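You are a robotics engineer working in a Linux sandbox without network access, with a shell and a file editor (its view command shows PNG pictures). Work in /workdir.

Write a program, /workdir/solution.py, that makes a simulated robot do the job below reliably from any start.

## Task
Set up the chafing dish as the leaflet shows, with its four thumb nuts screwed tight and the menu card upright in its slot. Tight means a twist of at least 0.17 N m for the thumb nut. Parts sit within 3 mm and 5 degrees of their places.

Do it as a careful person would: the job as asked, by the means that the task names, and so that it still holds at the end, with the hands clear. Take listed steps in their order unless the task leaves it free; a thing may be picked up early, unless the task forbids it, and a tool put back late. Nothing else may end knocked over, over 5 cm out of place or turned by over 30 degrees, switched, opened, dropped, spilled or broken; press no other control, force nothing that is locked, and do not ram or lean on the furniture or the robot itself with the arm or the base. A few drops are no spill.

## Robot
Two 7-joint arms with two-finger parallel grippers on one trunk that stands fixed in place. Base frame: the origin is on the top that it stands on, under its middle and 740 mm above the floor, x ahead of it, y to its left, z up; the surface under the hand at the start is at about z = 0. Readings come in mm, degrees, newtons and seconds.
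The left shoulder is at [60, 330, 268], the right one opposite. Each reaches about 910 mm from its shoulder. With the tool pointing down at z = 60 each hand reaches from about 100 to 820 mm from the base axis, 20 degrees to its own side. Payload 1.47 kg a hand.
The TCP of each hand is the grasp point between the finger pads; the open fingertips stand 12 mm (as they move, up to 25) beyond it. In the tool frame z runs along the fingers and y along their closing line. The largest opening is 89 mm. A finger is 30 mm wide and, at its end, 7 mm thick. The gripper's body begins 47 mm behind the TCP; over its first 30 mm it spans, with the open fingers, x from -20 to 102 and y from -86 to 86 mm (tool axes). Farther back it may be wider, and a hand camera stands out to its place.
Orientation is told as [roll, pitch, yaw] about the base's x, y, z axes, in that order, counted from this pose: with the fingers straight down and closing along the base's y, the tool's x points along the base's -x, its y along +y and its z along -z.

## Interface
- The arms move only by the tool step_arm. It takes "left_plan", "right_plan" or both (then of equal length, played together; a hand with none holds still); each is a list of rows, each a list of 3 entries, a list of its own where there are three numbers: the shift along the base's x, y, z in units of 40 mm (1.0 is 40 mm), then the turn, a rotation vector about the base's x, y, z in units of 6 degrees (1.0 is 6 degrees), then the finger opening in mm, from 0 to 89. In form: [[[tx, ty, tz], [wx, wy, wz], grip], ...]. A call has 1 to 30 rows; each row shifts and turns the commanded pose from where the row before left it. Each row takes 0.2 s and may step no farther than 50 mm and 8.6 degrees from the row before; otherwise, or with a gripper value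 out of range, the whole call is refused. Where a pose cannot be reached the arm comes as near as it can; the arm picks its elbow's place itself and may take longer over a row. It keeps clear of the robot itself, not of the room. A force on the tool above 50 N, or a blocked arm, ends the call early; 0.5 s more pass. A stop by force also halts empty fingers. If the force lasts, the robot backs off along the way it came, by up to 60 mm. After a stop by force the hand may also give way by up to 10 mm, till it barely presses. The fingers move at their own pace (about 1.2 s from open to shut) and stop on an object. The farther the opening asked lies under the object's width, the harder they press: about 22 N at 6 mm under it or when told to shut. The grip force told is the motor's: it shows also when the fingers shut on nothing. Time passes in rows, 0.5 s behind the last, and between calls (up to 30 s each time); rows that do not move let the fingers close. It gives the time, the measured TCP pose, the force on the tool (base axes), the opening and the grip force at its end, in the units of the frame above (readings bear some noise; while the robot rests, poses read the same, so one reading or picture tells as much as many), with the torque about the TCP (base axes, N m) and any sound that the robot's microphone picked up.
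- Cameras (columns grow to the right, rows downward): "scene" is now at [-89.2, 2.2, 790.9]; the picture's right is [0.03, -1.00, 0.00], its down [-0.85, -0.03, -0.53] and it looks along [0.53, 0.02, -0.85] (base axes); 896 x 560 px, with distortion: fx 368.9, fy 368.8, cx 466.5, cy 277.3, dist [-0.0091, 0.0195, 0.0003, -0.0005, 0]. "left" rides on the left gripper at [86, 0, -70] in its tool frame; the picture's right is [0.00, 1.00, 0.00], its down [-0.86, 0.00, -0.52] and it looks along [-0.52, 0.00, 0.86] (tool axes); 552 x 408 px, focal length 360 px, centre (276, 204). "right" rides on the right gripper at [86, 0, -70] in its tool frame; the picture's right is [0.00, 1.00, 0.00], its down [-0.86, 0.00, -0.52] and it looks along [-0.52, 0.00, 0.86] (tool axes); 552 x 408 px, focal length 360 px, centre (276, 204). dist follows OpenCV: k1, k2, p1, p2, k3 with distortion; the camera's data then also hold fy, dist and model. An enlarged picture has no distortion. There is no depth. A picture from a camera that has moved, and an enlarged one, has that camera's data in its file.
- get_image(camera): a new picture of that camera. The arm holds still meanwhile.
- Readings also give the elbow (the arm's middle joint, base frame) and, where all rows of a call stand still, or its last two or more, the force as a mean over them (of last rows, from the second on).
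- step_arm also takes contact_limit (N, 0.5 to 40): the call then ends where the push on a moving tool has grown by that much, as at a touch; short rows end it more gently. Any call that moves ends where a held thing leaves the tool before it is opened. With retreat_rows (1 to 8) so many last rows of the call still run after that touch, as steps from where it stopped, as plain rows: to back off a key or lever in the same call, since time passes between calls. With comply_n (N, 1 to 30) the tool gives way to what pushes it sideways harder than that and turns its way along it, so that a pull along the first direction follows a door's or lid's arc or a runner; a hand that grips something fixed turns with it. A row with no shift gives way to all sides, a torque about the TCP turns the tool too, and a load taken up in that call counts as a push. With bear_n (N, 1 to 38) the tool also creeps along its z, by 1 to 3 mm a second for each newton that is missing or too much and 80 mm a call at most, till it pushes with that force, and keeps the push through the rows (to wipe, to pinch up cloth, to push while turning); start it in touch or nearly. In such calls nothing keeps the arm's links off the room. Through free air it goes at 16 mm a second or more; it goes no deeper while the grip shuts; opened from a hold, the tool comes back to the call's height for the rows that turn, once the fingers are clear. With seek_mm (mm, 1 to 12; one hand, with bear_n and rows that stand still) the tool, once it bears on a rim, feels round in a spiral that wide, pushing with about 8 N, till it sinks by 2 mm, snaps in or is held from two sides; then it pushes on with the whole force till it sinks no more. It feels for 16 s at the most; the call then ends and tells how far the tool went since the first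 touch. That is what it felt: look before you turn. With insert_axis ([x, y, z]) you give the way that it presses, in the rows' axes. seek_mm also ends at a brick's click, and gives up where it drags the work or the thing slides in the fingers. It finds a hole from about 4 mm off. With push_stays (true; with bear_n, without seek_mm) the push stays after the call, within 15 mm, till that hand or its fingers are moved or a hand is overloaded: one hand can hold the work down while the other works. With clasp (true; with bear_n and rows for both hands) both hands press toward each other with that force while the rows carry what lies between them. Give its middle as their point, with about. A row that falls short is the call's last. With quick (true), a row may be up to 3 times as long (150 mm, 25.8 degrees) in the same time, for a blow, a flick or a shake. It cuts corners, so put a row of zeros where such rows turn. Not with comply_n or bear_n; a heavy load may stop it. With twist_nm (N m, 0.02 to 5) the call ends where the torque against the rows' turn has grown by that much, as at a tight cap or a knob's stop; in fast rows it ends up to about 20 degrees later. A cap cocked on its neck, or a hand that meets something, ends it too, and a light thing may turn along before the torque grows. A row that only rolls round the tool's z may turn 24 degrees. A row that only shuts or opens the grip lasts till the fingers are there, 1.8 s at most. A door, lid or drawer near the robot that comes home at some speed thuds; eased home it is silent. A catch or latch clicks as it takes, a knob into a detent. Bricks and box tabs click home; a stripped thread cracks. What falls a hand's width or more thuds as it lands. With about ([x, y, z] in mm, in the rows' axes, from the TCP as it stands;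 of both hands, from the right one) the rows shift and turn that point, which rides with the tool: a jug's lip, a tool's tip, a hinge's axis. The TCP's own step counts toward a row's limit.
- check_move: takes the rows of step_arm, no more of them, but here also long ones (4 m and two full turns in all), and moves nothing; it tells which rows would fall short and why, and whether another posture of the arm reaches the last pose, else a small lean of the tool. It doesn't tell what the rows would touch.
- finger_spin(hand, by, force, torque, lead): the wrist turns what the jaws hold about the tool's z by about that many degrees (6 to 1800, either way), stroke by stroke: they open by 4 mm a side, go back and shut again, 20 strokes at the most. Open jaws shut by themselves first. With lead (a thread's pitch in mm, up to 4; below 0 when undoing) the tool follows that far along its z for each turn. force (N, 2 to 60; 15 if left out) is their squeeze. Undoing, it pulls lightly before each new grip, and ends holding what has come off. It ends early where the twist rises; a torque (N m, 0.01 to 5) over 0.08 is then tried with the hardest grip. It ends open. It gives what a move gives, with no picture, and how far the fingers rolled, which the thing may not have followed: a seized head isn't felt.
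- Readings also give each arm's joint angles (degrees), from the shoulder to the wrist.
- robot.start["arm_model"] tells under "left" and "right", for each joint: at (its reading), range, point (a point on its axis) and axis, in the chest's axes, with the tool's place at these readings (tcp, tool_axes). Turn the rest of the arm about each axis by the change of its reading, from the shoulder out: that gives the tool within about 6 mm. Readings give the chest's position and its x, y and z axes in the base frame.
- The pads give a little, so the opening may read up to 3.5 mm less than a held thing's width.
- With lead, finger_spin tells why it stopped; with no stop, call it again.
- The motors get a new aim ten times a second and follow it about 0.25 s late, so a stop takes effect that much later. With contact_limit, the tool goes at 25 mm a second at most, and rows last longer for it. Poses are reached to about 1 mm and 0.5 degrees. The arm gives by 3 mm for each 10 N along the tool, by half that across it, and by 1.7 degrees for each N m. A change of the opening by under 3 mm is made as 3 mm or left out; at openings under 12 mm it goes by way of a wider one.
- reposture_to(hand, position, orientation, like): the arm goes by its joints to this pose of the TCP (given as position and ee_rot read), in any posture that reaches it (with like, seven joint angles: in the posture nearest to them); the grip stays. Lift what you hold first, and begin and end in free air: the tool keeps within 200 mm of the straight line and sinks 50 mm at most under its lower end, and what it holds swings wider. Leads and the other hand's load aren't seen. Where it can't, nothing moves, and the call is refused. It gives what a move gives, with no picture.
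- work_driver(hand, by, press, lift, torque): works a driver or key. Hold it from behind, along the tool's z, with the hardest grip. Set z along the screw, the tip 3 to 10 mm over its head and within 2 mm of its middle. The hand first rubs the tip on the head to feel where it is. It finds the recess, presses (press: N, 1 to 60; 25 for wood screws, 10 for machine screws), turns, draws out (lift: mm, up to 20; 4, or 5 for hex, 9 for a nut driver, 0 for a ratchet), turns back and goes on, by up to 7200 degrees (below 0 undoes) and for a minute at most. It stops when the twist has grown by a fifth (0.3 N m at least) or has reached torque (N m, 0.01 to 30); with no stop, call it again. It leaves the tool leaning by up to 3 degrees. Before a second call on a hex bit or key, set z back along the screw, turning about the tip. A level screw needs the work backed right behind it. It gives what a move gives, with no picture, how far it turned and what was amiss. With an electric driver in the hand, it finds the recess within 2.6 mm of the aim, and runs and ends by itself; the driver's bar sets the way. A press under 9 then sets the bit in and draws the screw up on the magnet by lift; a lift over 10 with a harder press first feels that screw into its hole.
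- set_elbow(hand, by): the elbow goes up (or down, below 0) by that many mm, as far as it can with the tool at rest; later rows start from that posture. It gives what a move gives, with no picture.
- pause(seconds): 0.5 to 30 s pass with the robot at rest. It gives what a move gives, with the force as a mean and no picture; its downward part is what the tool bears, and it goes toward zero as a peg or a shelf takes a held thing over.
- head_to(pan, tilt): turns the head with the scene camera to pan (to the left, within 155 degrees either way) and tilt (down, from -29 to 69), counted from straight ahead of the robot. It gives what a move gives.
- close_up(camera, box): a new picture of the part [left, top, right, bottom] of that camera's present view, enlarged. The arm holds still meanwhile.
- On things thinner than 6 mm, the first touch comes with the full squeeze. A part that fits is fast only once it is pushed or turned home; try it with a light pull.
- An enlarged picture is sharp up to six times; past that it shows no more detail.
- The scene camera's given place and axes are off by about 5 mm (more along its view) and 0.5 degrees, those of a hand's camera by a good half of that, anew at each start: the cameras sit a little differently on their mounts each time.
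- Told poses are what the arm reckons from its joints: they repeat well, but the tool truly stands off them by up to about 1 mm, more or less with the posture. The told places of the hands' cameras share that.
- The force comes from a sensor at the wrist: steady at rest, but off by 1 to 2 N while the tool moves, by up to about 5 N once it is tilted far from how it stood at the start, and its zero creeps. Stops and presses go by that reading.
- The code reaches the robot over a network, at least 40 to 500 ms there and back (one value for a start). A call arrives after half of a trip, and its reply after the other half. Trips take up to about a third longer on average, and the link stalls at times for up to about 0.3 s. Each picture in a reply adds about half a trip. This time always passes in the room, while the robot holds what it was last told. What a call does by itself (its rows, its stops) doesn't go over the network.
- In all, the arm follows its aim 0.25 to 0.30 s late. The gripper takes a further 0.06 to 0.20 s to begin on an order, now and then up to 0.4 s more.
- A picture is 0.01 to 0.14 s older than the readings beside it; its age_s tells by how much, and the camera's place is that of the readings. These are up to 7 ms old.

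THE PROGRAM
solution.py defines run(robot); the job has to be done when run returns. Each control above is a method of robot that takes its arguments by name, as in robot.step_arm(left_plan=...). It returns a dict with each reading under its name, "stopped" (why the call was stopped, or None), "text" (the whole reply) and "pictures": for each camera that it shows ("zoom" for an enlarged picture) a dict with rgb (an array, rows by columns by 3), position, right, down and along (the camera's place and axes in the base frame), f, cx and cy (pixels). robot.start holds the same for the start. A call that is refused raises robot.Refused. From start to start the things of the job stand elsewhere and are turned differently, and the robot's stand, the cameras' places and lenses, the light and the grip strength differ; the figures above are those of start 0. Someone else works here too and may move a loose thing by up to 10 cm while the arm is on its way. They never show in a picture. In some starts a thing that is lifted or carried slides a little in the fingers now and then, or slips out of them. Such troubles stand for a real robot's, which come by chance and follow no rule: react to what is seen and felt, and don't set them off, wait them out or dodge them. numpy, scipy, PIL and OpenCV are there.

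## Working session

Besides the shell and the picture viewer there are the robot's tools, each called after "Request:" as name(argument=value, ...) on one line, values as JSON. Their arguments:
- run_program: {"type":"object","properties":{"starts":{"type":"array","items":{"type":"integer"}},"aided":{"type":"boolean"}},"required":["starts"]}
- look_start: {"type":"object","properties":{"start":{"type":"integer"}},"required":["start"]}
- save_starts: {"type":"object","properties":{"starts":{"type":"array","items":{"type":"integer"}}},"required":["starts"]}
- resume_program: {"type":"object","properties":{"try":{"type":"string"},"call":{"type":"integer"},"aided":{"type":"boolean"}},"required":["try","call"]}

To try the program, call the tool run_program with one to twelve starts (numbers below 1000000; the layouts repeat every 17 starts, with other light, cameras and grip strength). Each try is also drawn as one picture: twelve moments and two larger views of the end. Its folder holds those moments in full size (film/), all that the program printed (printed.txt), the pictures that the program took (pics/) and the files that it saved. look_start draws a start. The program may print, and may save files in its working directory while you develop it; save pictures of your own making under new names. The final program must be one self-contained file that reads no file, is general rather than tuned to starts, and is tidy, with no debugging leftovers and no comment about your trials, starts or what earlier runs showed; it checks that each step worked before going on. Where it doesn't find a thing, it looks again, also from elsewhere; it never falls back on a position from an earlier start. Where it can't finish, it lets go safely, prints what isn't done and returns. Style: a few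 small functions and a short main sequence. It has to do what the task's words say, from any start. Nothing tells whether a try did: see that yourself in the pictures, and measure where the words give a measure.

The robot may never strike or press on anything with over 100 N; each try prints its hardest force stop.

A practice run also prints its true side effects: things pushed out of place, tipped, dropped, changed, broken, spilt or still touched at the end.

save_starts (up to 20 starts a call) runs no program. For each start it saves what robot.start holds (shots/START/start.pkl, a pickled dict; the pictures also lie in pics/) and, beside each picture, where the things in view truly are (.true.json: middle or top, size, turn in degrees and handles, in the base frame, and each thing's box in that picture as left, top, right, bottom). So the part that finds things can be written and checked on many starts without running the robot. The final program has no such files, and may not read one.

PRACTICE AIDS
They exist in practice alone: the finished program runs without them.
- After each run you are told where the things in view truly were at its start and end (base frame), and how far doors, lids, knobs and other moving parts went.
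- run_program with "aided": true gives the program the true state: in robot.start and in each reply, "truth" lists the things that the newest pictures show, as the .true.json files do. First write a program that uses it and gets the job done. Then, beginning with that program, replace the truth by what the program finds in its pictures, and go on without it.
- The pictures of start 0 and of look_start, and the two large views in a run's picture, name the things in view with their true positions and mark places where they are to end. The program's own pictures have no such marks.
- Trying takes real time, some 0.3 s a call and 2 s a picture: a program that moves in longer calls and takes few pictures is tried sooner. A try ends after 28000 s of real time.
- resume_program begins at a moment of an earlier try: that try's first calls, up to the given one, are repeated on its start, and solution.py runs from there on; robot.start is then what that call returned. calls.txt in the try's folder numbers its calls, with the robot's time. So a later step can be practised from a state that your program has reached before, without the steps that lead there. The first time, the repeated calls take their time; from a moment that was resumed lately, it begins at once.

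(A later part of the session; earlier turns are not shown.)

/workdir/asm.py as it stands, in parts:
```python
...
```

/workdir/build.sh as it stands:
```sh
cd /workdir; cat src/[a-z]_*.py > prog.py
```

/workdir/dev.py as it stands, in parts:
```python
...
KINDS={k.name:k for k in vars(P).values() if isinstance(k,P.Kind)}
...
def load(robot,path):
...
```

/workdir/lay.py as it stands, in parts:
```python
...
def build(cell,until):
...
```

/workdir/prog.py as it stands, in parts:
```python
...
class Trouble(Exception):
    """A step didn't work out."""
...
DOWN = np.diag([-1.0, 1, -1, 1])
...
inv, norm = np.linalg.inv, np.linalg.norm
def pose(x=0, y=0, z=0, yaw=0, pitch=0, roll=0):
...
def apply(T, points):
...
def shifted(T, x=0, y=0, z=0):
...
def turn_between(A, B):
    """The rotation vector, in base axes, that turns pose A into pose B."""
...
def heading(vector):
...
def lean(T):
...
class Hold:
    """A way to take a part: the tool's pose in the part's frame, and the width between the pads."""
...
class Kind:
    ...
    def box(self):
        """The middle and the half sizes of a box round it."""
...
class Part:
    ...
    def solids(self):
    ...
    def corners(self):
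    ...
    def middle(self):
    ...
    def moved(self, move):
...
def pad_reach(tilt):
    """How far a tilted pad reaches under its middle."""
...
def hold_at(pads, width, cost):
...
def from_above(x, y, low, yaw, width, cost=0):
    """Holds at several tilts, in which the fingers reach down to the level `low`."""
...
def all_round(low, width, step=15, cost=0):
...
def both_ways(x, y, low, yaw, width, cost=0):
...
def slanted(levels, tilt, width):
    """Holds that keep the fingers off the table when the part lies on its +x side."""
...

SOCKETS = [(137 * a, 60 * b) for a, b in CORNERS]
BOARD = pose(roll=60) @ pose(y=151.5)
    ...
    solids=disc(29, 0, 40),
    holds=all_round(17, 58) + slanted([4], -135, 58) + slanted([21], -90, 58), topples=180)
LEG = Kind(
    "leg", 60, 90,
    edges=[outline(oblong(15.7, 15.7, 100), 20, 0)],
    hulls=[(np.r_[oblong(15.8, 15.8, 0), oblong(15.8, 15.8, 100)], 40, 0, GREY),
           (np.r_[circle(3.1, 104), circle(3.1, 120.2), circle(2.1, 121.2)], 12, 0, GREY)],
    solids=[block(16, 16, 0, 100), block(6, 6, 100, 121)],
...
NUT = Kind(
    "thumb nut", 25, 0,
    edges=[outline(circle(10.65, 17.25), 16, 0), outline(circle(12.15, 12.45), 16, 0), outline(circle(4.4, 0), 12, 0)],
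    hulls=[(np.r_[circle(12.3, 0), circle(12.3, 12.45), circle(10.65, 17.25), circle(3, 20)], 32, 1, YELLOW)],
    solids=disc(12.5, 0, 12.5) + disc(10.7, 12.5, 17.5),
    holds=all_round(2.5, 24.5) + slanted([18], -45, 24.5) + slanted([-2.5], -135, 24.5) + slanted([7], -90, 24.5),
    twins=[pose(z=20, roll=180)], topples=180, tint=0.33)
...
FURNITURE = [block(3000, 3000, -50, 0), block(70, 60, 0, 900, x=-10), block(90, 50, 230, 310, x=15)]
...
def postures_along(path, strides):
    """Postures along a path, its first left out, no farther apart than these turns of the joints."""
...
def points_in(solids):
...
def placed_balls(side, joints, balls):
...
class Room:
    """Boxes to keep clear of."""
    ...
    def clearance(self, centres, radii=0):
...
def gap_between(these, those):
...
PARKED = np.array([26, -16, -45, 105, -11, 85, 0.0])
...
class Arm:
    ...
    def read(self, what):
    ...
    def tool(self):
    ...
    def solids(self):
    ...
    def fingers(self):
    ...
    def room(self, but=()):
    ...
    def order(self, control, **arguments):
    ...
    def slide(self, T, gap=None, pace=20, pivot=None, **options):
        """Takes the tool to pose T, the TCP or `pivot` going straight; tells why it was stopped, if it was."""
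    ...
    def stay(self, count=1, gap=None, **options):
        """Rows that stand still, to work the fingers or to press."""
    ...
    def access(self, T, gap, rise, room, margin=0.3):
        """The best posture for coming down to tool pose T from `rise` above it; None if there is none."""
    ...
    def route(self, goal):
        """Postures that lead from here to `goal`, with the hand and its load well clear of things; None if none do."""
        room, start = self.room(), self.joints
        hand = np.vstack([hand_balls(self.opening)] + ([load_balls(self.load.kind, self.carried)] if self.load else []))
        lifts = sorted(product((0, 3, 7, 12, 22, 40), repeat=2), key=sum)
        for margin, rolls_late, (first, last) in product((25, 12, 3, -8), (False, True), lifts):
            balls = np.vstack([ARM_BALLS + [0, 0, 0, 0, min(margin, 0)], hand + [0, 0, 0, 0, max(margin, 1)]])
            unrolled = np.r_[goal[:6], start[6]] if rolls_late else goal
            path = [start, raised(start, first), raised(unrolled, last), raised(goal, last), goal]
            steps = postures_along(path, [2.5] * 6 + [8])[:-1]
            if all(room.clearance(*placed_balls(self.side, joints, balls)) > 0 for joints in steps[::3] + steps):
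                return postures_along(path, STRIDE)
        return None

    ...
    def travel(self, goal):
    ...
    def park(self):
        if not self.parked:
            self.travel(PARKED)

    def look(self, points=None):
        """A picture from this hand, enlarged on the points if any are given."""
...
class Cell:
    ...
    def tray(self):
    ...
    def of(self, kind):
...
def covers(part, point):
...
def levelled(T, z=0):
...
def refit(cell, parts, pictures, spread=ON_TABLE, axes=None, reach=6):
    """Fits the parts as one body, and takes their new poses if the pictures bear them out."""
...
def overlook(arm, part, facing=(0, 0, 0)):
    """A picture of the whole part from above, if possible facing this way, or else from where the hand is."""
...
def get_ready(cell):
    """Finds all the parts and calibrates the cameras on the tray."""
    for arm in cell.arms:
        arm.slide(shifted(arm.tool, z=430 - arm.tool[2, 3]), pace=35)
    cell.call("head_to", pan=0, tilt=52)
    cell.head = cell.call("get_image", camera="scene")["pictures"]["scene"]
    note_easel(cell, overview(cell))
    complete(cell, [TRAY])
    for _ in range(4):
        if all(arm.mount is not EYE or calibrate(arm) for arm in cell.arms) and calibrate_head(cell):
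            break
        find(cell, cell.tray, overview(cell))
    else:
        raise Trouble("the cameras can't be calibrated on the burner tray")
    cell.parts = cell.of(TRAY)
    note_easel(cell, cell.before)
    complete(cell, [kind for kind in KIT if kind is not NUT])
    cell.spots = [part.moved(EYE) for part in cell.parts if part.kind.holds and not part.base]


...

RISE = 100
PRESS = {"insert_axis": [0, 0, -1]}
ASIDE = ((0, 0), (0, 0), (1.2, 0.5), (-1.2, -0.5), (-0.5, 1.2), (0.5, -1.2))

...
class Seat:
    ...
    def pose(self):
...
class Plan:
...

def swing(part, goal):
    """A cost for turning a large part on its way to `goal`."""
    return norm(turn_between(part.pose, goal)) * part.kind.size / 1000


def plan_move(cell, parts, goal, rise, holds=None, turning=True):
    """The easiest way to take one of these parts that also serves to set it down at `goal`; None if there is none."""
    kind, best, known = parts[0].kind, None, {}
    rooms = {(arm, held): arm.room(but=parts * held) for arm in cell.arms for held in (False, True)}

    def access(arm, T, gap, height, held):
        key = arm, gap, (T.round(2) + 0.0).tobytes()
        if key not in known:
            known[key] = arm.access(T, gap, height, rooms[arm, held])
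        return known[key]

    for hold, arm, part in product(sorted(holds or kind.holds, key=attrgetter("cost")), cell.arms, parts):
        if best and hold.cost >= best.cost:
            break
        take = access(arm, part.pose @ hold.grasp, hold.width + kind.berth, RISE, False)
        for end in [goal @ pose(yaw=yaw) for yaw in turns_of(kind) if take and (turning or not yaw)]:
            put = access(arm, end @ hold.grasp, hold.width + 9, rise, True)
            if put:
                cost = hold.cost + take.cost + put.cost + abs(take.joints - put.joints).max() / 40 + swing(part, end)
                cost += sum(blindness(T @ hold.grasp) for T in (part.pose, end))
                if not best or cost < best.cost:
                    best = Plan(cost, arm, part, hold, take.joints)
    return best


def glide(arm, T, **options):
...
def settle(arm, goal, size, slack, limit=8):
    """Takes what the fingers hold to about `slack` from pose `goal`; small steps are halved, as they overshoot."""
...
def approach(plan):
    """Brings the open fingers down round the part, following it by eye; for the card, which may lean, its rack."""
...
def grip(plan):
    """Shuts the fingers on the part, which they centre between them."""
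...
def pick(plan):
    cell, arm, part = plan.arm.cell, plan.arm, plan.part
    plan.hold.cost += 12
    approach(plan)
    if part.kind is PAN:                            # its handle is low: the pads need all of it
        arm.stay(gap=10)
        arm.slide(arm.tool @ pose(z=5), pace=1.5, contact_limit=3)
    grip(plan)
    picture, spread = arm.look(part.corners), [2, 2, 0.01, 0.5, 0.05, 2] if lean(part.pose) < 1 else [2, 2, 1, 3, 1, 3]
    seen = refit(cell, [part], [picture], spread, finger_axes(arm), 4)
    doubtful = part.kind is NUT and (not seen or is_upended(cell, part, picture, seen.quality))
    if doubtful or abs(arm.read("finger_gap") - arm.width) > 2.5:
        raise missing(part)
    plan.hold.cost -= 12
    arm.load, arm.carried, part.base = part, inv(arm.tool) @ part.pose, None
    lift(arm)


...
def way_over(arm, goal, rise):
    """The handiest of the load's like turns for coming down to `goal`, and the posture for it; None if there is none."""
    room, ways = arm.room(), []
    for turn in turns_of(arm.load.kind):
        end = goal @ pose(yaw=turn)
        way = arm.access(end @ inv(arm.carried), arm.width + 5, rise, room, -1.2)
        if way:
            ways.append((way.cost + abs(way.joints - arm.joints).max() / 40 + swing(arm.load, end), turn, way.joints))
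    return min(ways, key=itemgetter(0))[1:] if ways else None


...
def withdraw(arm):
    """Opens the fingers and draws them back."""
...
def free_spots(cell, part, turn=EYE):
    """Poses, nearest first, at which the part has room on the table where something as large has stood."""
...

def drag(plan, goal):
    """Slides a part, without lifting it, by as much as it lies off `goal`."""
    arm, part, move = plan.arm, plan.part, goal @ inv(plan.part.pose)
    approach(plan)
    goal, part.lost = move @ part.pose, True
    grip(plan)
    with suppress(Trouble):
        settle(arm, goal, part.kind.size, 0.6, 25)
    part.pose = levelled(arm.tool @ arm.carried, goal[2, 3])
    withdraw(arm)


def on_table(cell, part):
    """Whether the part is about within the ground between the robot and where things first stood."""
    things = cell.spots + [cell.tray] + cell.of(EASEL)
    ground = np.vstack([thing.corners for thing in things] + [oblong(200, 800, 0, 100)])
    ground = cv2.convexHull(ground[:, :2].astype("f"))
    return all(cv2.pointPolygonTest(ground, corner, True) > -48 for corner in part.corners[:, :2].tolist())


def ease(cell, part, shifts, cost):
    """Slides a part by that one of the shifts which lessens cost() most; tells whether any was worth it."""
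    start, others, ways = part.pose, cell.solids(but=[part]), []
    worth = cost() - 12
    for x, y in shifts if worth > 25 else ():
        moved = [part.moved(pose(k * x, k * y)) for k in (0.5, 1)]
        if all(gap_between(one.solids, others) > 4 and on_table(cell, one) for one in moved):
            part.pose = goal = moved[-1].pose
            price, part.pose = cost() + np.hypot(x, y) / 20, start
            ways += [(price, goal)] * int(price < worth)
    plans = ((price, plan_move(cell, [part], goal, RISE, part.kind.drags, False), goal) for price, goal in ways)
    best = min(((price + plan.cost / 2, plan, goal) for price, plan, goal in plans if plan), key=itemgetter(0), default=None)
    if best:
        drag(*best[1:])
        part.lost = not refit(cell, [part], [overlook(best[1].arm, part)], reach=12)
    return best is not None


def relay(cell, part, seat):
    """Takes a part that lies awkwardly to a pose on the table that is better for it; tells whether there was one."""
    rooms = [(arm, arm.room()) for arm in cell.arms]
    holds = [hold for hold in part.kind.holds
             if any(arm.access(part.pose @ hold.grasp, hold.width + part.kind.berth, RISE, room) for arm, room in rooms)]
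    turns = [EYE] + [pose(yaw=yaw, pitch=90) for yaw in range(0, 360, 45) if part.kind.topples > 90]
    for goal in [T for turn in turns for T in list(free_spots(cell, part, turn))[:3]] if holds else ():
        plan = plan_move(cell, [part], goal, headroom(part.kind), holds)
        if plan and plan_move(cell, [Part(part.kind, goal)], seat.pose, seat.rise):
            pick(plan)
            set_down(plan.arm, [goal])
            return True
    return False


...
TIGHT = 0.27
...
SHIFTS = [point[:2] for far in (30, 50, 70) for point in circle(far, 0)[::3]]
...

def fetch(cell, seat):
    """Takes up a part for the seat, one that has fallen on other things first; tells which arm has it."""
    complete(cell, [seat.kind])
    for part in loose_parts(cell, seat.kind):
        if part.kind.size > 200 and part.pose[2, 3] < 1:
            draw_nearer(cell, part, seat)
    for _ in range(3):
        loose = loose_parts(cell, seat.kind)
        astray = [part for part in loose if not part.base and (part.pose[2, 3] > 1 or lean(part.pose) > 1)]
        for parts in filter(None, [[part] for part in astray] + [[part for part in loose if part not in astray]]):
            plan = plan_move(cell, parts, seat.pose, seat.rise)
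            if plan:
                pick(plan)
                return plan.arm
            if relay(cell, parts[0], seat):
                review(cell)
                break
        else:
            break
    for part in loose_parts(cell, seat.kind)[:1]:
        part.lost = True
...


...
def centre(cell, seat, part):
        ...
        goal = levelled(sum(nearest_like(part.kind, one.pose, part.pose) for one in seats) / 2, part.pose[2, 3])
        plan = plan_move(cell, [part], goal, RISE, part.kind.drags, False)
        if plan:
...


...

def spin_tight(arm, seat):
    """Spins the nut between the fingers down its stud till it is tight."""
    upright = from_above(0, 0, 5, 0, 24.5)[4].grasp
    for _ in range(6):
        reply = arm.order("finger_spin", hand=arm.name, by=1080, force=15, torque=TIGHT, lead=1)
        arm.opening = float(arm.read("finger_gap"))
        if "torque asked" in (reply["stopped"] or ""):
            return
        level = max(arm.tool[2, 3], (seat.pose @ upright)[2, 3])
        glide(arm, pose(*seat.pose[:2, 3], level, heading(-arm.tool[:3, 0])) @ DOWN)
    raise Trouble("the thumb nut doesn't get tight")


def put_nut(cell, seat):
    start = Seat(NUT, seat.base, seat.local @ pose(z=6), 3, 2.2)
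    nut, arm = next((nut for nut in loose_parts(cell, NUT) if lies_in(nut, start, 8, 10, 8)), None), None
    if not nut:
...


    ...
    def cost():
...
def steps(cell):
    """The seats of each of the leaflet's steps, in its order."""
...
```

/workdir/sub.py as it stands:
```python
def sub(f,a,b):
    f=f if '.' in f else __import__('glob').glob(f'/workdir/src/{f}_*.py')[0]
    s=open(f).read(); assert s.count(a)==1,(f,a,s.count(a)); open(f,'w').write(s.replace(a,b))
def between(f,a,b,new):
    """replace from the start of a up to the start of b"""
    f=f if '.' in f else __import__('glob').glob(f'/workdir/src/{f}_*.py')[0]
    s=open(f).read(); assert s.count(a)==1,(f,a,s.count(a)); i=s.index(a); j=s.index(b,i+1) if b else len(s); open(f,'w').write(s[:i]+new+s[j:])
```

```bash
cd /workdir && cat mo.py lay.py | head -60; ls *.py; ls runs/036_start157/o | sed -n '/043[3-9]/p;/04[45]/p' | tr '\n' ' '; ls runs/036_start156/o | sed -n '/07[01]/p' | tr '\n' ' '
```

```text
"""mo.py RUN n1 n2 ... : montage of overlay pictures -> v/a.png"""
import sys,cv2,numpy as np,os
run=sys.argv[1]; ims=[]
for a in sys.argv[2:]:
    if '_' in a: run=a; continue
    im=cv2.imread(f'/workdir/runs/{run}/o/{int(a):04d}.jpg'); h=int(os.environ.get('H',408))
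    im=cv2.resize(im,(im.shape[1]*h//im.shape[0],h),interpolation=cv2.INTER_AREA); cv2.putText(im,a,(4,16),0,.6,(0,255,255),2); ims.append(im)
n=int(os.environ.get('N',2)); rows=[np.hstack(ims[i:i+n]) for i in range(0,len(ims),n)]; w=max(r.shape[1] for r in rows)
cv2.imwrite('/workdir/v/a.png',np.vstack([np.pad(r,((0,0),(0,w-r.shape[1]),(0,0))) for r in rows]))
"""offline: every layout's parts at their true places, with the easel as seen"""
import dev,pickle,os
from prog import *
from tv import truth
from asm import R,true_part
def make(i):
    cell=Cell(R()); cell.parts=[true_part(t) for t in truth(i)]
    d=pickle.load(open(f'shots/{i}/start.pkl','rb'))['pictures']['scene']
    K=np.array([[d['f'],0,d['cx']],[0,d.get('fy',d['f']),d['cy']],[0,0,1]]); K2=K.copy(); K2[1,1]=d['f']
    d=dict(d,rgb=cv2.undistort(d['rgb'],K,np.array(d.get('dist',[0,0,0,0.])),None,K2))
    pic=Picture(d); dev.SAVE[0]=False
    T=dev._detect(cell,[Part(TRAY,EYE)],pic,around(cell.tray.pose[:3,3],60),but=cell.parts)
    off=(cell.tray.pose-T[0])[:3,3] if T else np.zeros(3)
    EASEL=EASELS[i in(14,15)]; E=dev._detect(cell,[Part(EASEL,EYE)],pic,(100,700,-600,300),but=cell.parts)
    card=cell.of(CARD)[0]; cell.parts.append(Part(RACK,levelled(card.pose@pose(-95))))
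    for p in cell.of(LEG)+[card]: p.base=cell.parts[-1]
    if E: cell.parts.append(Part(EASEL,shifted(E[0],*off)))
    print(i,off.round(),dev.fmt(cell.parts[-1].pose) if E else None,len(cell.of(NUT)),flush=True)
    return dev.pack(cell.parts)
def load(i,until=None):
    cell=Cell(R()); cell.parts=dev.unpack(pickle.load(open('layouts.pkl','rb'))[i])
    for a in cell.arms:
        T=link_frames(a.side,PARKED)[TOOL]
        cell.state.update({f'{a.name}_position':T[:3,3],f'{a.name}_ee_rot':Rotation.from_matrix((T@DOWN)[:3,:3]).as_euler('xyz',degrees=True),f'{a.name}_finger_gap':88})
    cell.spots=[p.moved(EYE) for p in cell.parts if p.kind.holds and not p.base]
    return cell
def build(cell,until):
    for seats in steps(cell):
        if seats[0].kind is until: return seats
        for s,p in zip(seats,cell.of(seats[0].kind)): p.pose,p.base=s.pose,s.base
if __name__=='__main__':
    from multiprocessing import Pool
    pickle.dump(Pool(2).map(make,range(17)),open('layouts.pkl','wb'))
ac2.py
acc.py
aid.py
asm.py
cnt.py
core.py
dev.py
devsol.py
dv.py
e1.py
exp.py
fake.py
fr.py
fr2.py
fr3.py
grid.py
hits.py
kin.py
lay.py
ld.py
ln.py
meas.py
meas2.py
mk.py
mo.py
mont.py
nl.py
nt.py
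pm.py
pn.py
prog.py
qs.py
rec.py
rk.py
sl.py
solution.py
sp.py
sub.py
sv.py
t1.py
t2.py
t3.py
t4.py
t5.py
top.py
tr.py
tune.py
tv.py
0433.jpg 0433_diff.pkl 0434.jpg 0434_make.pkl 0438.jpg 0443.jpg 0448.jpg 0451.jpg 0451_dish.pkl 0452.jpg 0452_lid.pkl 0453.jpg 0453_diff.pkl 0454.jpg 0454_make.pkl 0458.jpg 0702.jpg 0702_card.pkl 0707.jpg 0707_diff.pkl 0708.jpg 0708_make.pkl 0710.jpg 0712.jpg 0715.jpg 0717.jpg 0717_make.pkl 0719.jpg 
```

```bash
cd /workdir && N=3 H=320 python mo.py 036_start157 438 443 448 036_start156 710 712 715
```

```text
(no output)
```

View /workdir/v/a.png

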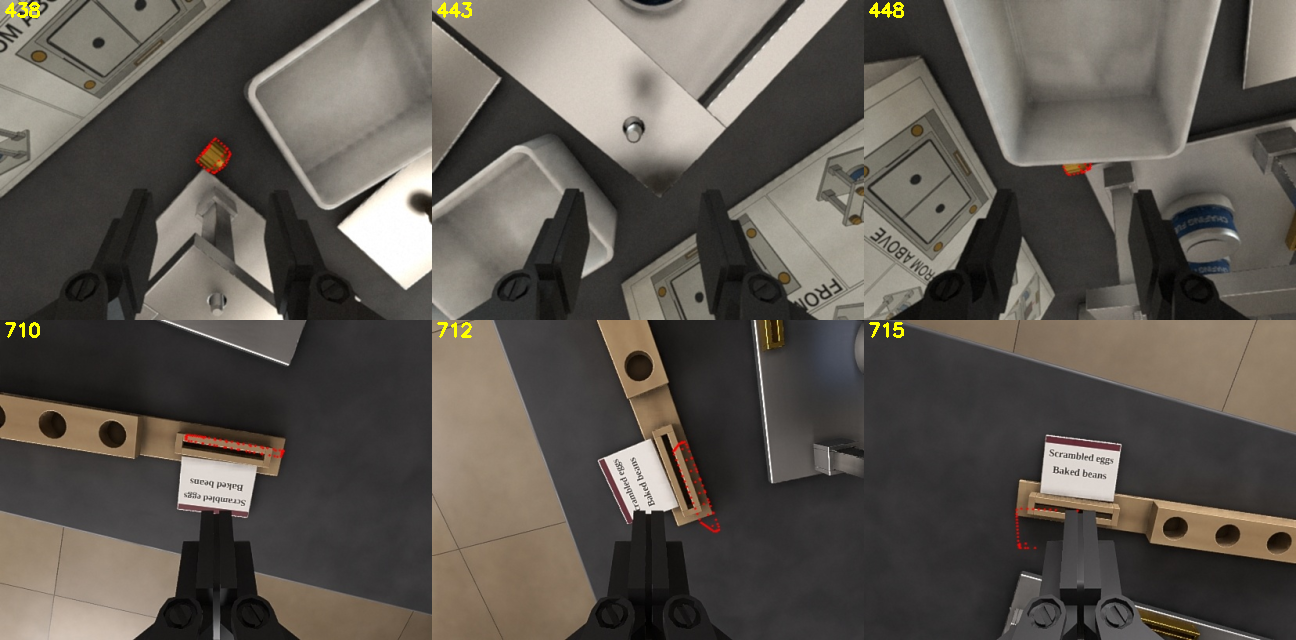

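```bash
cd /workdir && cat > /tmp/e.py <<'EOF'
from sub import *
between('g','def swing(','def plan_move','''def effort(arm, part, goal, start, end):
    """A cost for turning the joints and the part on its way to `goal`; a nut needs room for the wrist to turn on."""
    cramped = max(0, arm.side * end[6] - UNWOUND) * (part.kind is NUT)
    return abs(end - start).max() / 40 + norm(turn_between(part.pose, goal)) * part.kind.size / 1000 + cramped / 4


''')
sub('g','RISE = 100\n','''RISE = 100
UNWOUND = -35                                       # from this angle, the right wrist can turn on by half a turn
''')
sub('g','abs(take.joints - put.joints).max() / 40 + swing(part, end)','effort(arm, part, end, take.joints, put.joints)')
sub('g','abs(way.joints - arm.joints).max() / 40 + swing(arm.load, end)','effort(arm, arm.load, end, arm.joints, way.joints)')
between('h','def spin_tight(','def put_nut','''def spin_tight(arm, seat):
    """Spins the nut between the fingers down its stud till it is tight, unwinding the wrist for each go."""
    upright, unwound = seat.pose @ from_above(0, 0, 5, 0, 24.5)[4].grasp, min(UNWOUND, arm.side * arm.joints[6])
    for _ in range(6):
        back, level = arm.side * arm.joints[6] - unwound, max(arm.tool[2, 3], upright[2, 3])
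        for _ in range(2 if back > 15 else 0):
            glide(arm, pose(*seat.pose[:2, 3], level, heading(-arm.tool[:3, 0]) + back / 2) @ DOWN)
        reply = arm.order("finger_spin", hand=arm.name, by=1080, force=15, torque=TIGHT, lead=1)
        arm.opening = float(arm.read("finger_gap"))
        if "torque asked" in (reply["stopped"] or ""):
            return
    raise Trouble("the thumb nut doesn't get tight")


''')
sub('e','''            steps = postures_along(path, [2.5] * 6 + [8])[:-1]
            if all(room.clearance(*placed_balls(self.side, joints, balls)) > 0 for joints in steps[::3] + steps):
''','''            steps = list(enumerate(postures_along(path, [2.5] * 6 + [8])[:-1]))
            caught = room.clearance(*placed_balls(self.side, start, balls)) - 3 if margin < 0 else 0
            if all(room.clearance(*placed_balls(self.side, joints, balls)) > min(0, caught + 2 * i)
                   for i, joints in steps[::3] + steps):
''')
sub('e','''            self.travel(PARKED)
''','''            self.travel(PARKED)
            self.stay(gap=max(self.opening, 70))
''')
EOF
PYTHONPATH=. python /tmp/e.py && sh build.sh && export OMP_NUM_THREADS=1 && cat > /tmp/t.py <<'EOF'
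import dev
from prog import *
cell=dev.load(None,'036_start160/s/failed.pkl'); arm=cell.arms[1]
print(arm.route(PARKED))
EOF
PYTHONPATH=.:$PYTHONPATH python /tmp/t.py; ls runs/033_start15 runs/033_start15/film; cat runs/033_start15/printed.txt
```

```text
[array([ 45.  ,  32.55, -81.3 ,  99.  ,  33.85, 100.8 ,  87.65]), array([ 26., -16., -45., 105., -11.,  85.,   0.])]
runs/033_start15:
picsls: cannot access 'runs/033_start15/film': No such file or directory
cat: runs/033_start15/printed.txt: No such file or directory
```

Request:
look_start(start=15)

```text
time: 0.0
left_position: [371.3, 126.2, 302.9]
left_ee_rot: [0.0, -0.1, -0.1]
left_force: [0.0, 0.0, 0.0]
left_wrist_torque: [0.0, 0.0, 0.0]
left_finger_gap: 88.9
left_finger_force: 0.1
left_joint angles: [43.3, -21.1, -8.5, 125.4, -3.2, 75.5, -143.9]
left_elbow: [24.0, 375.0, 560.0]
right_position: [416.5, -201.3, 313.3]
right_ee_rot: [0.0, 0.0, 0.0]
right_force: [0.0, 0.0, 0.0]
right_wrist_torque: [0.0, 0.0, 0.0]
right_finger_gap: 88.9
right_finger_force: 0.0
right_joint angles: [65.4, -25.5, -37.0, 122.0, -15.3, 79.2, -145.9]
right_elbow: [52.1, -423.1, 551.0]
chest position: [-0.0, 0.1, 267.9]
chest axes: [[1.0, 0.0, 0.0], [0.0, 1.0, 0.0], [0.0, 0.0, 1.0]]
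head pan, tilt: [-1.9, 59.9]
pictures: runs/037_start15/pics/000_scene.png, runs/037_start15/pics/000_right.png, runs/037_start15/pics/000_left.png
```

```bash
cd /workdir && python -c "
import cv2,numpy as np
a=cv2.imread('shots/15/pics/000_scene.png') if __import__('os').path.exists('shots/15/pics/000_scene.png') else cv2.imread('runs/037_start15/pics/000_scene.png')
b=cv2.imread('runs/037_start15/pics/000_right.png')
a=cv2.resize(a[130:490,260:760],None,fx=1.8,fy=1.8,interpolation=cv2.INTER_CUBIC); b=np.pad(b,((0,a.shape[0]-b.shape[0]),(0,0),(0,0)))
cv2.imwrite('v/a.png',np.hstack([a,b]))"; ls shots/15/pics
```

```text
000_left.json
000_left.png
000_left.true.json
000_right.json
000_right.png
000_right.true.json
000_scene.json
000_scene.png
000_scene.true.json
```

View /workdir/v/a.png

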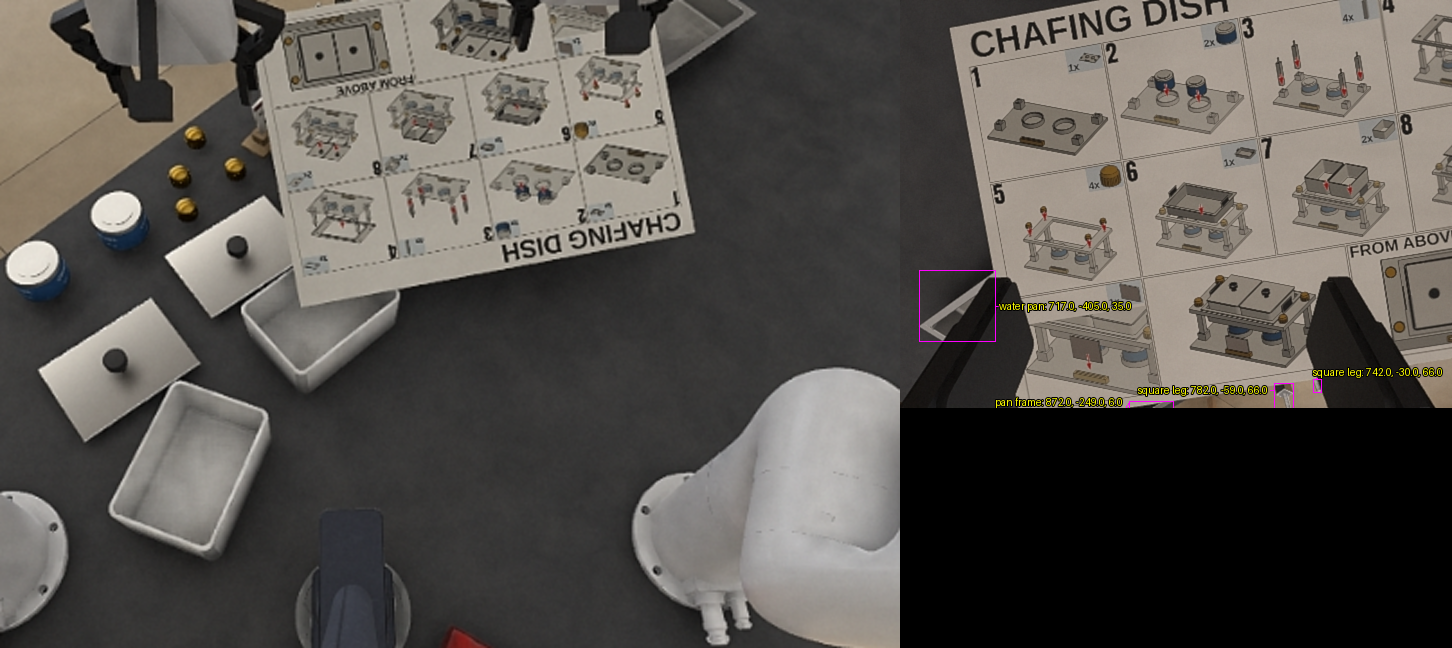

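```bash
cd /workdir && for k in 'thumb nut' leg 'fuel can' 'dish lid' 'food dish' 'water pan' 'menu card'; do echo "$k:"; for f in runs/0[23]*/log.txt; do grep -E "^== (INJECT $k|PRINT.* $k has slipped|MAKE $k)" $f | awk -v f=$f '/INJECT|slipped/{w=1} /MAKE/&&w{sub(/.*truth /,""); gsub(/\.0|[(,]/,""); sub(/ [0-9]+s$/,""); printf "%s %s; ", substr(f,6,3), $0; w=0}'; done; echo; done; cat > mc.py <<'EOF'
"""Monte Carlo: can a fallen small part be taken?"""
import dev,lay,sys,time
import prog as P
from prog import *
def sample(cell,kind,seats,rng):
    part=cell.of(kind)[rng.integers(len(cell.of(kind)))]; room=Room(FURNITURE[1:]+cell.solids(but=[part])); a=part.middle[:2]; b=seats[rng.integers(len(seats))].pose[:2,3]
    while True:
        p=a+(b-a)*rng.random()+rng.normal(0,15,2); tilt=90 if kind is LEG else rng.choice([0,90,180],p=[.3,.55,.15]); yaw=rng.uniform(0,360)
        q=Part(kind,pose(*p,0,yaw,tilt)@pose(*-kind.box[0])); q.pose=shifted(q.pose,z=-q.corners[:,2].min()+12*covers(cell.tray,np.r_[p,0]))
        free=lambda q:room.clearance(points_in(q.solids)+[0,0,.5])>.2
        if free(q): break
    if tilt==90 and kind is not LEG:
        for _ in range(int(rng.exponential(50))):
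            n=q.moved(pose(*q.pose[:3,1]))
            if not free(n) or covers(cell.tray,n.middle)!=covers(cell.tray,q.middle): break
            q=n
    part.pose,part.base=q.pose,None; return part
def can(cell,part,holds):
    rooms=[(arm,arm.room(but=[part])) for arm in cell.arms]
    return any(arm.access(part.pose@h.grasp,h.width+(part.kind.berth if h.width else 0),RISE,room) for h in holds for arm,room in rooms)
def case(n,name):
    rng=np.random.default_rng(n); cell=lay.load([0,1,3,4,5,6,7,8,9,10,11,12,13,16][n%14]); kind=dev.KINDS[name]
    seats=lay.build(cell,kind); return cell,sample(cell,kind,seats,rng),seats
def one(a):
    cell,part,seats=case(*a); kind=part.kind; r=[can(cell,part,kind.holds)]
    up=inv(part.pose)@pose(*part.middle[:2],part.corners[:,2].min(),heading(part.pose[:3,2]))
    top=np.ptp(part.corners[:,2]); more=lambda hs:[Hold(up@h.grasp,h.width,0) for h in hs]
    r.append(r[-1] or kind is not LEG and 60<lean(part.pose)<120 and can(cell,part,more(both_ways(0,0,2,90,20 if kind is NUT else 42))))
    b=kind.berth; kind.berth=7; r.append(r[-1] or can(cell,part,kind.holds)); kind.berth=b
    r.append(r[-1] or can(cell,part,more(all_round(top,0,30))))
    r.append(r[-1] or can(cell,part,more([hold_at(pose(0,0,top+pad_reach(t),y,t),0,0) for t in(-60,60,-70,70) for y in range(0,360,15)])))
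    return r,apply(inv(cell.tray.pose),part.middle).round().astype(int).tolist(),round(lean(part.pose))
if __name__=='__main__':
    from multiprocessing import Pool
    for name in sys.argv[2:]:
        R=Pool(2).map(one,[(n,name) for n in range(int(sys.argv[1]))])
        print(name,'holds/+ends/+narrow/+rake/+flat rake',np.mean([r[0] for r in R],0),[(n,sum(r[0]),*r[1:]) for n,r in enumerate(R) if not r[0][0]][:24])
EOF
export OMP_NUM_THREADS=1; time python mc.py 140 'thumb nut' leg 'fuel can'
```

```text
thumb nut:
031 582 246 140) 55 0); 031 762 309 10) 80 0); 031 547 185 10) 153 0); 034 558 103 12) 57 108); 036 338 -80 12) 140 88); 
leg:
024 644 167 20) -4 90); 024 690 120 8) 180 90); 024 595 -72 20) -113 90); 024 787 -26 63) 135 25); 036 661 38 66) 136 0); 
fuel can:
024 549 52 45) -58 133); 024 611 41 27) -17 160); 024 682 267 28) 53 92); 024 734 566 21) 82 0); 024 399 260 21) 158 0); 024 493 -62 41) 8 21); 024 556 -74 41) 112 90); 024 458 142 27) 67 15); 034 348 340 21) 141 0); 036 520 127 21) 176 0); 
dish lid:
031 525 -45 164) 167 0); 
food dish:
030 289 21 32) -148 0); 030 156 182 32) -137 0); 031 337 -125 38) -154 7); 036 269 -11 32) -120 0); 
water pan:
030 616 -378 94) 122 38); 030 510 -122 139) 138 11); 030 516 -127 138) 138 11); 031 361 -68 80) 95 55); 036 638 -427 35) 144 0); 
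menu card:
036 573 100 5) 143 96); 036 610 85 46) 128 0); 
thumb nut holds/+ends/+narrow/+rake/+flat rake [0.4 0.5 0.5 0.8 0.8] [(2, 2, [116, -112, 24], 90), (3, 2, [69, -122, 12], 90), (4, 0, [154, -17, 24], 90), (5, np.int64(2), [224, -100, 9], 180), (8, 0, [116, -84, 24], 90), (12, 0, [-101, 89, 24], 90), (13, np.int64(0), [142, 12, 21], 0), (15, np.int64(2), [254, -117, 9], 180), (19, 0, [-124, 38, 24], 90), (20, 2, [33, -112, 24], 90), (21, 2, [198, -57, 12], 90), (26, 2, [192, -166, 12], 90), (27, np.int64(2), [150, -160, 9], 180), (28, np.int64(0), [148, 34, 21], 0), (29, np.int64(0), [84, -87, 21], 0), (33, 2, [29, -34, 24], 90), (34, 1, [-129, -111, 24], 90), (35, np.int64(0), [-154, 34, 21], 0), (36, 2, [70, -123, 12], 90), (37, 2, [171, -54, 12], 90), (38, np.int64(2), [124, -152, 9], 180), (39, 2, [153, -156, 12], 90), (41, 2, [167, -2, 12], 90), (43, 2, [295, -93, 12], 90)]
leg holds/+ends/+narrow/+rake/+flat rake [0.8 0.8 0.8 1.  1. ] [(5, 0, [127, 50, 20], 90), (13, 2, [104, 13, 20], 90), (14, 2, [112, 29, 20], 90), (18, 2, [-119, -23, 20], 90), (25, 2, [-76, -177, 8], 90), (27, 2, [-94, -142, 8], 90), (29, 2, [-101, -37, 20], 90), (31, 2, [9, -84, 20], 90), (47, 2, [65, -44, 20], 90), (61, 2, [-134, 25, 20], 90), (65, 2, [-160, -120, 8], 90), (73, 0, [-82, 27, 20], 90), (74, 3, [91, 28, 20], 90), (76, 2, [118, 36, 20], 90), (91, 2, [-97, -50, 20], 90), (94, 2, [-147, -145, 8], 90), (103, 3, [-97, -18, 20], 90), (111, 2, [-115, -137, 8], 90), (112, 2, [-131, -80, 20], 90), (116, 2, [-166, -91, 8], 90), (117, 3, [116, 31, 20], 90), (129, 2, [-122, 25, 20], 90), (130, 2, [-66, -167, 8], 90), (139, 2, [-140, -138, 8], 90)]
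fuel can holds/+ends/+narrow/+rake/+flat rake [0.9 1.  1.  1.  1. ] [(5, 4, [327, -110, 28], 90), (10, np.int64(2), [406, -148, 20], 180), (15, 4, [126, 18, 40], 90), (46, np.int64(2), [424, -213, 20], 180), (49, 4, [93, -54, 40], 90), (54, np.int64(2), [98, -51, 32], 180), (59, np.int64(2), [492, -220, 20], 180), (110, 4, [435, -156, 28], 90), (115, 4, [379, -153, 28], 90), (136, 4, [386, -193, 28], 90)]
real	0m54.124s
user	1m41.854s
sys	0m0.198s
```

```bash
cd /workdir && cat > /tmp/e.py <<'EOF'
from sub import *
sub('b','''SOCKETS = [(137''','''def shifted_holds(T, holds, cost=0):
    return [Hold(T @ hold.grasp, hold.width, hold.cost + cost) for hold in holds]


def makeshift(width, height, level):
    """Holds that only serve to lay a round part elsewhere: by its ends if it lies, or slanted if it is upside down."""
    ends = shifted_holds(pose(width / 2, 0, height / 2, pitch=-90), both_ways(0, 0, width / 2 - 10, 90, height), 100)
    return ends + [hold for yaw in range(0, 360, 30) for hold in shifted_holds(pose(yaw=yaw), slanted([level], -135, width))]


SOCKETS = [(137''')
sub('b','slanted([4], -135, 58) + slanted([21], -90, 58)','slanted([21], -90, 58) + makeshift(58, 42, 4)')
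sub('b','slanted([-2.5], -135, 24.5) + slanted([7], -90, 24.5)','slanted([7], -90, 24.5) + makeshift(24.5, 20, -2.5)')
sub('g','doubtful = part.kind is NUT and (not','doubtful = part.kind is NUT and arm.width > 22 and (not')
between('g','def drag(plan, goal):','def on_table','''def plan_drag(cell, part, goal):
    """The easiest way to slide the part to `goal`; a small one is raked by the tips of the shut fingers."""
    ahead = (goal - part.pose)[:2, 3]
    top = pose(*part.middle[:2] - 4 * ahead / (norm(ahead) + 1), part.corners[:, 2].max())
    holds = part.kind.drags or shifted_holds(inv(part.pose) @ top, all_round(2, 0, 30))
    return plan_move(cell, [part], goal, RISE, holds, False)


def drag(plan, goal):
    """Slides a part, without lifting it, by as much as it lies off `goal`."""
    arm, part, move = plan.arm, plan.part, goal @ inv(plan.part.pose)
    approach(plan)
    part.lost = True
    goal = move @ part.pose
    grip(plan)
    if arm.width:
        with suppress(Trouble):
            settle(arm, goal, part.kind.size, 0.6, 25)
        part.pose = levelled(arm.tool @ arm.carried, goal[2, 3])
    else:
        arm.stay(5, bear_n=3, **PRESS)
        arm.slide(move @ arm.tool, pace=3, bear_n=3, **PRESS)
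        part.pose = goal
    withdraw(arm)


''')
between('g','def ease(','def relay','''def ease(cell, part, shifts, cost):
    """Slides a part by that one of the shifts which lessens cost() most; tells whether any was worth it."""
    start, others, ways = part.pose, cell.solids(but=[part]), []
    worth = cost() - 12
    for x, y in shifts if worth > 25 else ():
        moved = [part.moved(pose(k * x, k * y, 4.5)) for k in (0.5, 1)]
        if all(gap_between(one.solids, others) > 4 and on_table(cell, one) for one in moved):
            part.pose = goal = shifted(start, x, y)
            price, part.pose = cost() + np.hypot(x, y) / 20, start
            if price < worth and (plan := plan_drag(cell, part, goal)):
                ways.append((price + plan.cost / 2, plan, goal))
    if ways:
        _, plan, goal = min(ways, key=itemgetter(0))
        drag(plan, goal)
        part.lost = not (plan.hold.width and refit(cell, [part], [overlook(plan.arm, part)], reach=12))
    return bool(ways)


''')
sub('h','plan = plan_move(cell, [part], goal, RISE, part.kind.drags, False)','plan = plan_drag(cell, part, goal)')
sub('h','''def fetch(''','''def rake_out(cell, part):
    """Rakes a small part that has fallen to where the hand has more room; tells whether there is such a place."""
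    room, column = Room(FURNITURE[1:] + cell.solids(but=[part])), np.outer([50, 80, 110], [0, 0, 1])
    return part.kind.size < 100 and ease(cell, part, SHIFTS, lambda: 400 - 3 * min(90, room.clearance(part.middle + column)))


def fetch(''')
sub('h','''    for _ in range(3):
        loose = loose_parts''','''    for _ in range(4):
        loose = loose_parts''')
sub('h','if relay(cell, parts[0], seat):','if relay(cell, parts[0], seat) or not parts[0].base and rake_out(cell, parts[0]):')
EOF
PYTHONPATH=. python /tmp/e.py && sh build.sh && export OMP_NUM_THREADS=1 && cat >> mc.py <<'EOF'
EOF
cat > mc2.py <<'EOF'
"""Monte Carlo of fetch() on fallen small parts, with ideal moves"""
from mc import *
dev.log=lambda *a:None
def one(a):
    cell,part,seats=case(*a); did=[]; t=time.process_time(); where=apply(inv(cell.tray.pose),part.middle).round().astype(int).tolist(),round(lean(part.pose))
    for p,s in zip([p for p in cell.of(part.kind) if p is not part],seats[1:]): p.pose,p.base=s.pose,s.base
    def drag(plan,goal): did.append('rake'); part.pose=goal; part.pose=shifted(goal,z=-part.corners[:,2].min()+12*covers(cell.tray,part.middle))
    def set_down(arm,goals): did.append('relay'); part.pose=goals[0]
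    P.drag=drag; P.set_down=set_down; P.pick=P.review=P.complete=lambda *a:None
    try: P.fetch(cell,seats[0]); ok=True
    except Trouble: ok=False
    return ok,' '.join(did),where,round(time.process_time()-t)
if __name__=='__main__':
    from multiprocessing import Pool
    from collections import Counter
    for name in sys.argv[2:]:
        R=Pool(2).map(one,[(n,name) for n in range(int(sys.argv[1]))],1)
        print(name,Counter(r[:2] for r in R).most_common(),'time',max(r[3] for r in R),[(n,*r[2]) for n,r in enumerate(R) if not r[0]],flush=True)
EOF
time timeout 560 python mc2.py 60 'thumb nut' leg
```

```text
/workdir/prog.py:1622: UserWarning: Gimbal lock detected. Setting third angle to zero since it is not possible to uniquely determine all angles.
  plan = plan_move(cell, [part], goal, headroom(part.kind), holds)
/workdir/prog.py:1568: UserWarning: Gimbal lock detected. Setting third angle to zero since it is not possible to uniquely determine all angles.
  return plan_move(cell, [part], goal, RISE, holds, False)
/workdir/prog.py:1622: UserWarning: Gimbal lock detected. Setting third angle to zero since it is not possible to uniquely determine all angles.
  plan = plan_move(cell, [part], goal, headroom(part.kind), holds)
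/workdir/prog.py:1568: UserWarning: Gimbal lock detected. Setting third angle to zero since it is not possible to uniquely determine all angles.
  return plan_move(cell, [part], goal, RISE, holds, False)

real	9m20.010s
user	0m0.377s
sys	0m0.072s
```

```bash
cd /workdir && pkill -f mc2.py; export OMP_NUM_THREADS=1 && cat > /tmp/t.py <<'EOF'
import warnings; warnings.simplefilter('ignore')
from mc2 import *
import cProfile,pstats
pr=cProfile.Profile(); pr.enable()
for n in (2,4,5,21): print(one((n,'thumb nut')),flush=True)
pr.disable(); pstats.Stats(pr).sort_stats('cumtime').print_stats(14)
EOF
PYTHONPATH=.:$PYTHONPATH timeout 500 python /tmp/t.py 2>&1 | cut -c1-130 | grep -v '^$'
```

```text
(False, 'rake', ([116, -112, 24], 90), 3)
(False, '', ([154, -17, 24], 90), 3)
(False, 'rake', ([224, -100, 9], 180), 100)
(False, 'rake rake', ([198, -57, 12], 90), 106)
         115639080 function calls (115638711 primitive calls) in 214.225 seconds
   Ordered by: cumulative time
   List reduced from 212 to 14 due to restriction <14>
   ncalls  tottime  percall  cumtime  percall filename:lineno(function)
        4    0.000    0.000  214.227   53.557 /workdir/mc2.py:4(one)
        4    0.000    0.000  214.156   53.539 /workdir/prog.py:1657(fetch)
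      246    0.028    0.000  206.930    0.841 /workdir/dev.py:112(plan_move)
      246    0.996    0.004  206.826    0.841 /workdir/prog.py:1251(plan_move)
   177172    1.077    0.000  204.573    0.001 /workdir/prog.py:773(access)
   254994    0.768    0.000  201.799    0.001 /workdir/prog.py:1256(access)
        8    0.004    0.001  195.077   24.385 /workdir/prog.py:1615(relay)
   724047    0.457    0.000  116.811    0.000 {built-in method builtins.min}
   708688    0.909    0.000  104.601    0.000 /workdir/prog.py:777(<genexpr>)
   585134   69.344    0.000  101.601    0.000 /workdir/prog.py:692(clearance)
    83134   10.118    0.000   76.384    0.001 /workdir/prog.py:611(solve_joints)
   435058   22.558    0.000   37.441    0.000 /workdir/prog.py:600(link_frames)
   638242   24.269    0.000   24.269    0.000 {built-in method numpy._core._multiarray_umath.c_einsum}
```

```bash
cd /workdir && export OMP_NUM_THREADS=1 && cat > /tmp/t.py <<'EOF'
import warnings; warnings.simplefilter('ignore')
from mc2 import *
for n in (5,21):
    cell,part,seats=case(n,'thumb nut')
    for p,s in zip([p for p in cell.of(part.kind) if p is not part],seats[1:]): p.pose,p.base=s.pose,s.base
    print(n,[s.pose[:2,3].round() for s in seats])
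    for s in seats:
      print([[sum(bool(arm.access(s.pose@pose(z=6,yaw=y)@h.grasp,33.5,63,arm.room(but=cell.of(NUT)))) for y in range(0,360,15)) for h in slanted([18],-45,24.5)+slanted([7],-90,24.5)] for arm in cell.arms])
    for yaw in range(0,360,90):
      for T in list(free_spots(cell,part,pose(yaw=yaw,pitch=90)))[:2]:
        print(yaw,T[:3,3].round(),[[int(bool(arm.access(T@h.grasp,38.5,100,arm.room()))) for h in slanted([18],-45,24.5)+slanted([7],-90,24.5)+slanted([-2.5],-135,24.5)] for arm in cell.arms])
EOF
PYTHONPATH=.:$PYTHONPATH timeout 500 python /tmp/t.py 2>&1 | sed 's/, / /g' | cut -c1-200
```

```text
5 [array([ 668. -161.]) array([ 581. -243.]) array([481.  40.]) array([394. -42.])]
[[8 8 5 8 8 8 0 0 0 0 0 0] [12 13 7 12 13 13 0 0 0 0 0 0]]
[[9 9 6 9 7 7 0 0 0 0 0 0] [16 16 12 15 18 18 0 0 0 0 0 0]]
[[16 17 13 17 21 21 0 0 0 0 0 0] [15 15 10 15 16 16 0 0 0 0 0 0]]
[[19 20 14 18 23 23 0 0 0 0 0 0] [23 24 18 24 23 23 0 0 0 0 0 0]]
0 [555. 181.  12.] [[1 0 0 0 0 0 1 1 0 0 0 0 0 0 0 0 1 1] [1 0 1 1 1 0 1 1 0 0 0 0 0 0 0 0 0 0]]
0 [515. 222.  12.] [[1 0 1 1 1 0 1 1 0 0 0 0 0 1 0 1 0 1] [0 0 0 0 0 0 0 0 0 0 0 0 0 1 0 1 0 1]]
90 [551. 193.  12.] [[0 0 0 0 0 0 1 1 0 0 0 0 0 1 0 1 1 1] [0 0 0 0 0 0 1 1 0 0 0 0 0 0 0 0 0 0]]
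90 [519. 234.  12.] [[1 0 1 1 1 0 1 1 0 0 0 0 0 1 0 1 1 1] [1 0 1 1 1 0 0 0 0 0 0 0 0 0 0 0 0 0]]
180 [539. 189.  12.] [[0 0 1 1 0 0 1 1 0 0 0 0 0 1 0 0 0 0] [0 0 0 0 0 0 1 1 0 0 0 0 0 1 0 1 1 1]]
180 [507. 238.  12.] [[1 0 1 0 1 0 1 1 0 0 0 0 0 1 0 1 1 1] [1 0 1 0 1 0 0 0 0 0 0 0 0 0 0 0 0 0]]
270 [543. 177.  12.] [[1 0 1 1 1 0 1 1 0 0 0 0 0 0 0 0 0 0] [0 0 0 0 0 0 1 1 0 0 0 0 0 0 0 0 0 0]]
270 [503. 226.  12.] [[1 0 1 1 1 0 1 1 0 0 0 0 0 1 0 1 1 1] [0 0 0 0 0 0 0 0 0 0 0 0 0 1 0 1 1 1]]
21 [array([ 702. -137.]) array([ 625. -228.]) array([493.  40.]) array([415. -52.])]
[[8 8 5 8 7 7 0 0 0 0 0 0] [11 12 6 12 12 12 0 0 0 0 0 0]]
[[8 8 5 8 7 7 0 0 0 0 0 0] [14 14 10 13 16 16 0 0 0 0 0 0]]
[[15 16 12 16 19 19 0 0 0 0 0 0] [14 14 10 14 17 17 0 0 0 0 0 0]]
[[15 16 12 16 18 18 0 0 0 0 0 0] [23 24 18 24 24 24 0 0 0 0 0 0]]
0 [510. 210.  12.] [[1 0 1 1 1 0 1 1 0 0 0 0 0 1 0 0 0 1] [0 0 0 0 0 0 1 1 0 0 0 0 0 1 0 0 0 1]]
0 [408. 221.  12.] [[1 0 1 1 0 0 1 1 0 0 0 0 0 1 0 0 1 1] [0 0 1 1 0 0 1 1 0 0 0 0 0 1 0 0 1 1]]
90 [512. 222.  12.] [[1 0 1 1 1 0 1 1 0 0 0 0 0 1 0 1 1 1] [1 0 1 1 1 0 1 1 0 0 0 0 0 0 0 0 0 0]]
90 [408. 233.  12.] [[1 0 1 1 1 0 1 1 0 0 0 0 0 1 0 1 1 1] [1 0 1 1 1 0 1 1 0 0 0 0 0 0 0 0 0 0]]
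180 [500. 224.  12.] [[1 0 1 0 0 0 1 1 0 0 0 0 0 1 0 1 1 1] [1 0 1 0 0 0 1 1 0 0 0 0 0 0 0 0 0 0]]
180 [396. 233.  12.] [[1 0 1 1 0 0 1 1 0 0 0 0 0 1 0 0 1 1] [1 0 1 1 0 0 1 1 0 0 0 0 0 0 0 0 1 1]]
270 [498. 212.  12.] [[1 0 1 1 1 0 1 1 0 0 0 0 0 1 0 1 1 1] [0 0 0 0 0 0 1 1 0 0 0 0 0 1 0 1 1 1]]
270 [396. 221.  12.] [[1 0 1 1 1 0 1 1 0 0 0 0 0 1 0 1 1 1] [0 0 0 0 0 0 1 1 0 0 0 0 0 1 0 1 1 1]]
```

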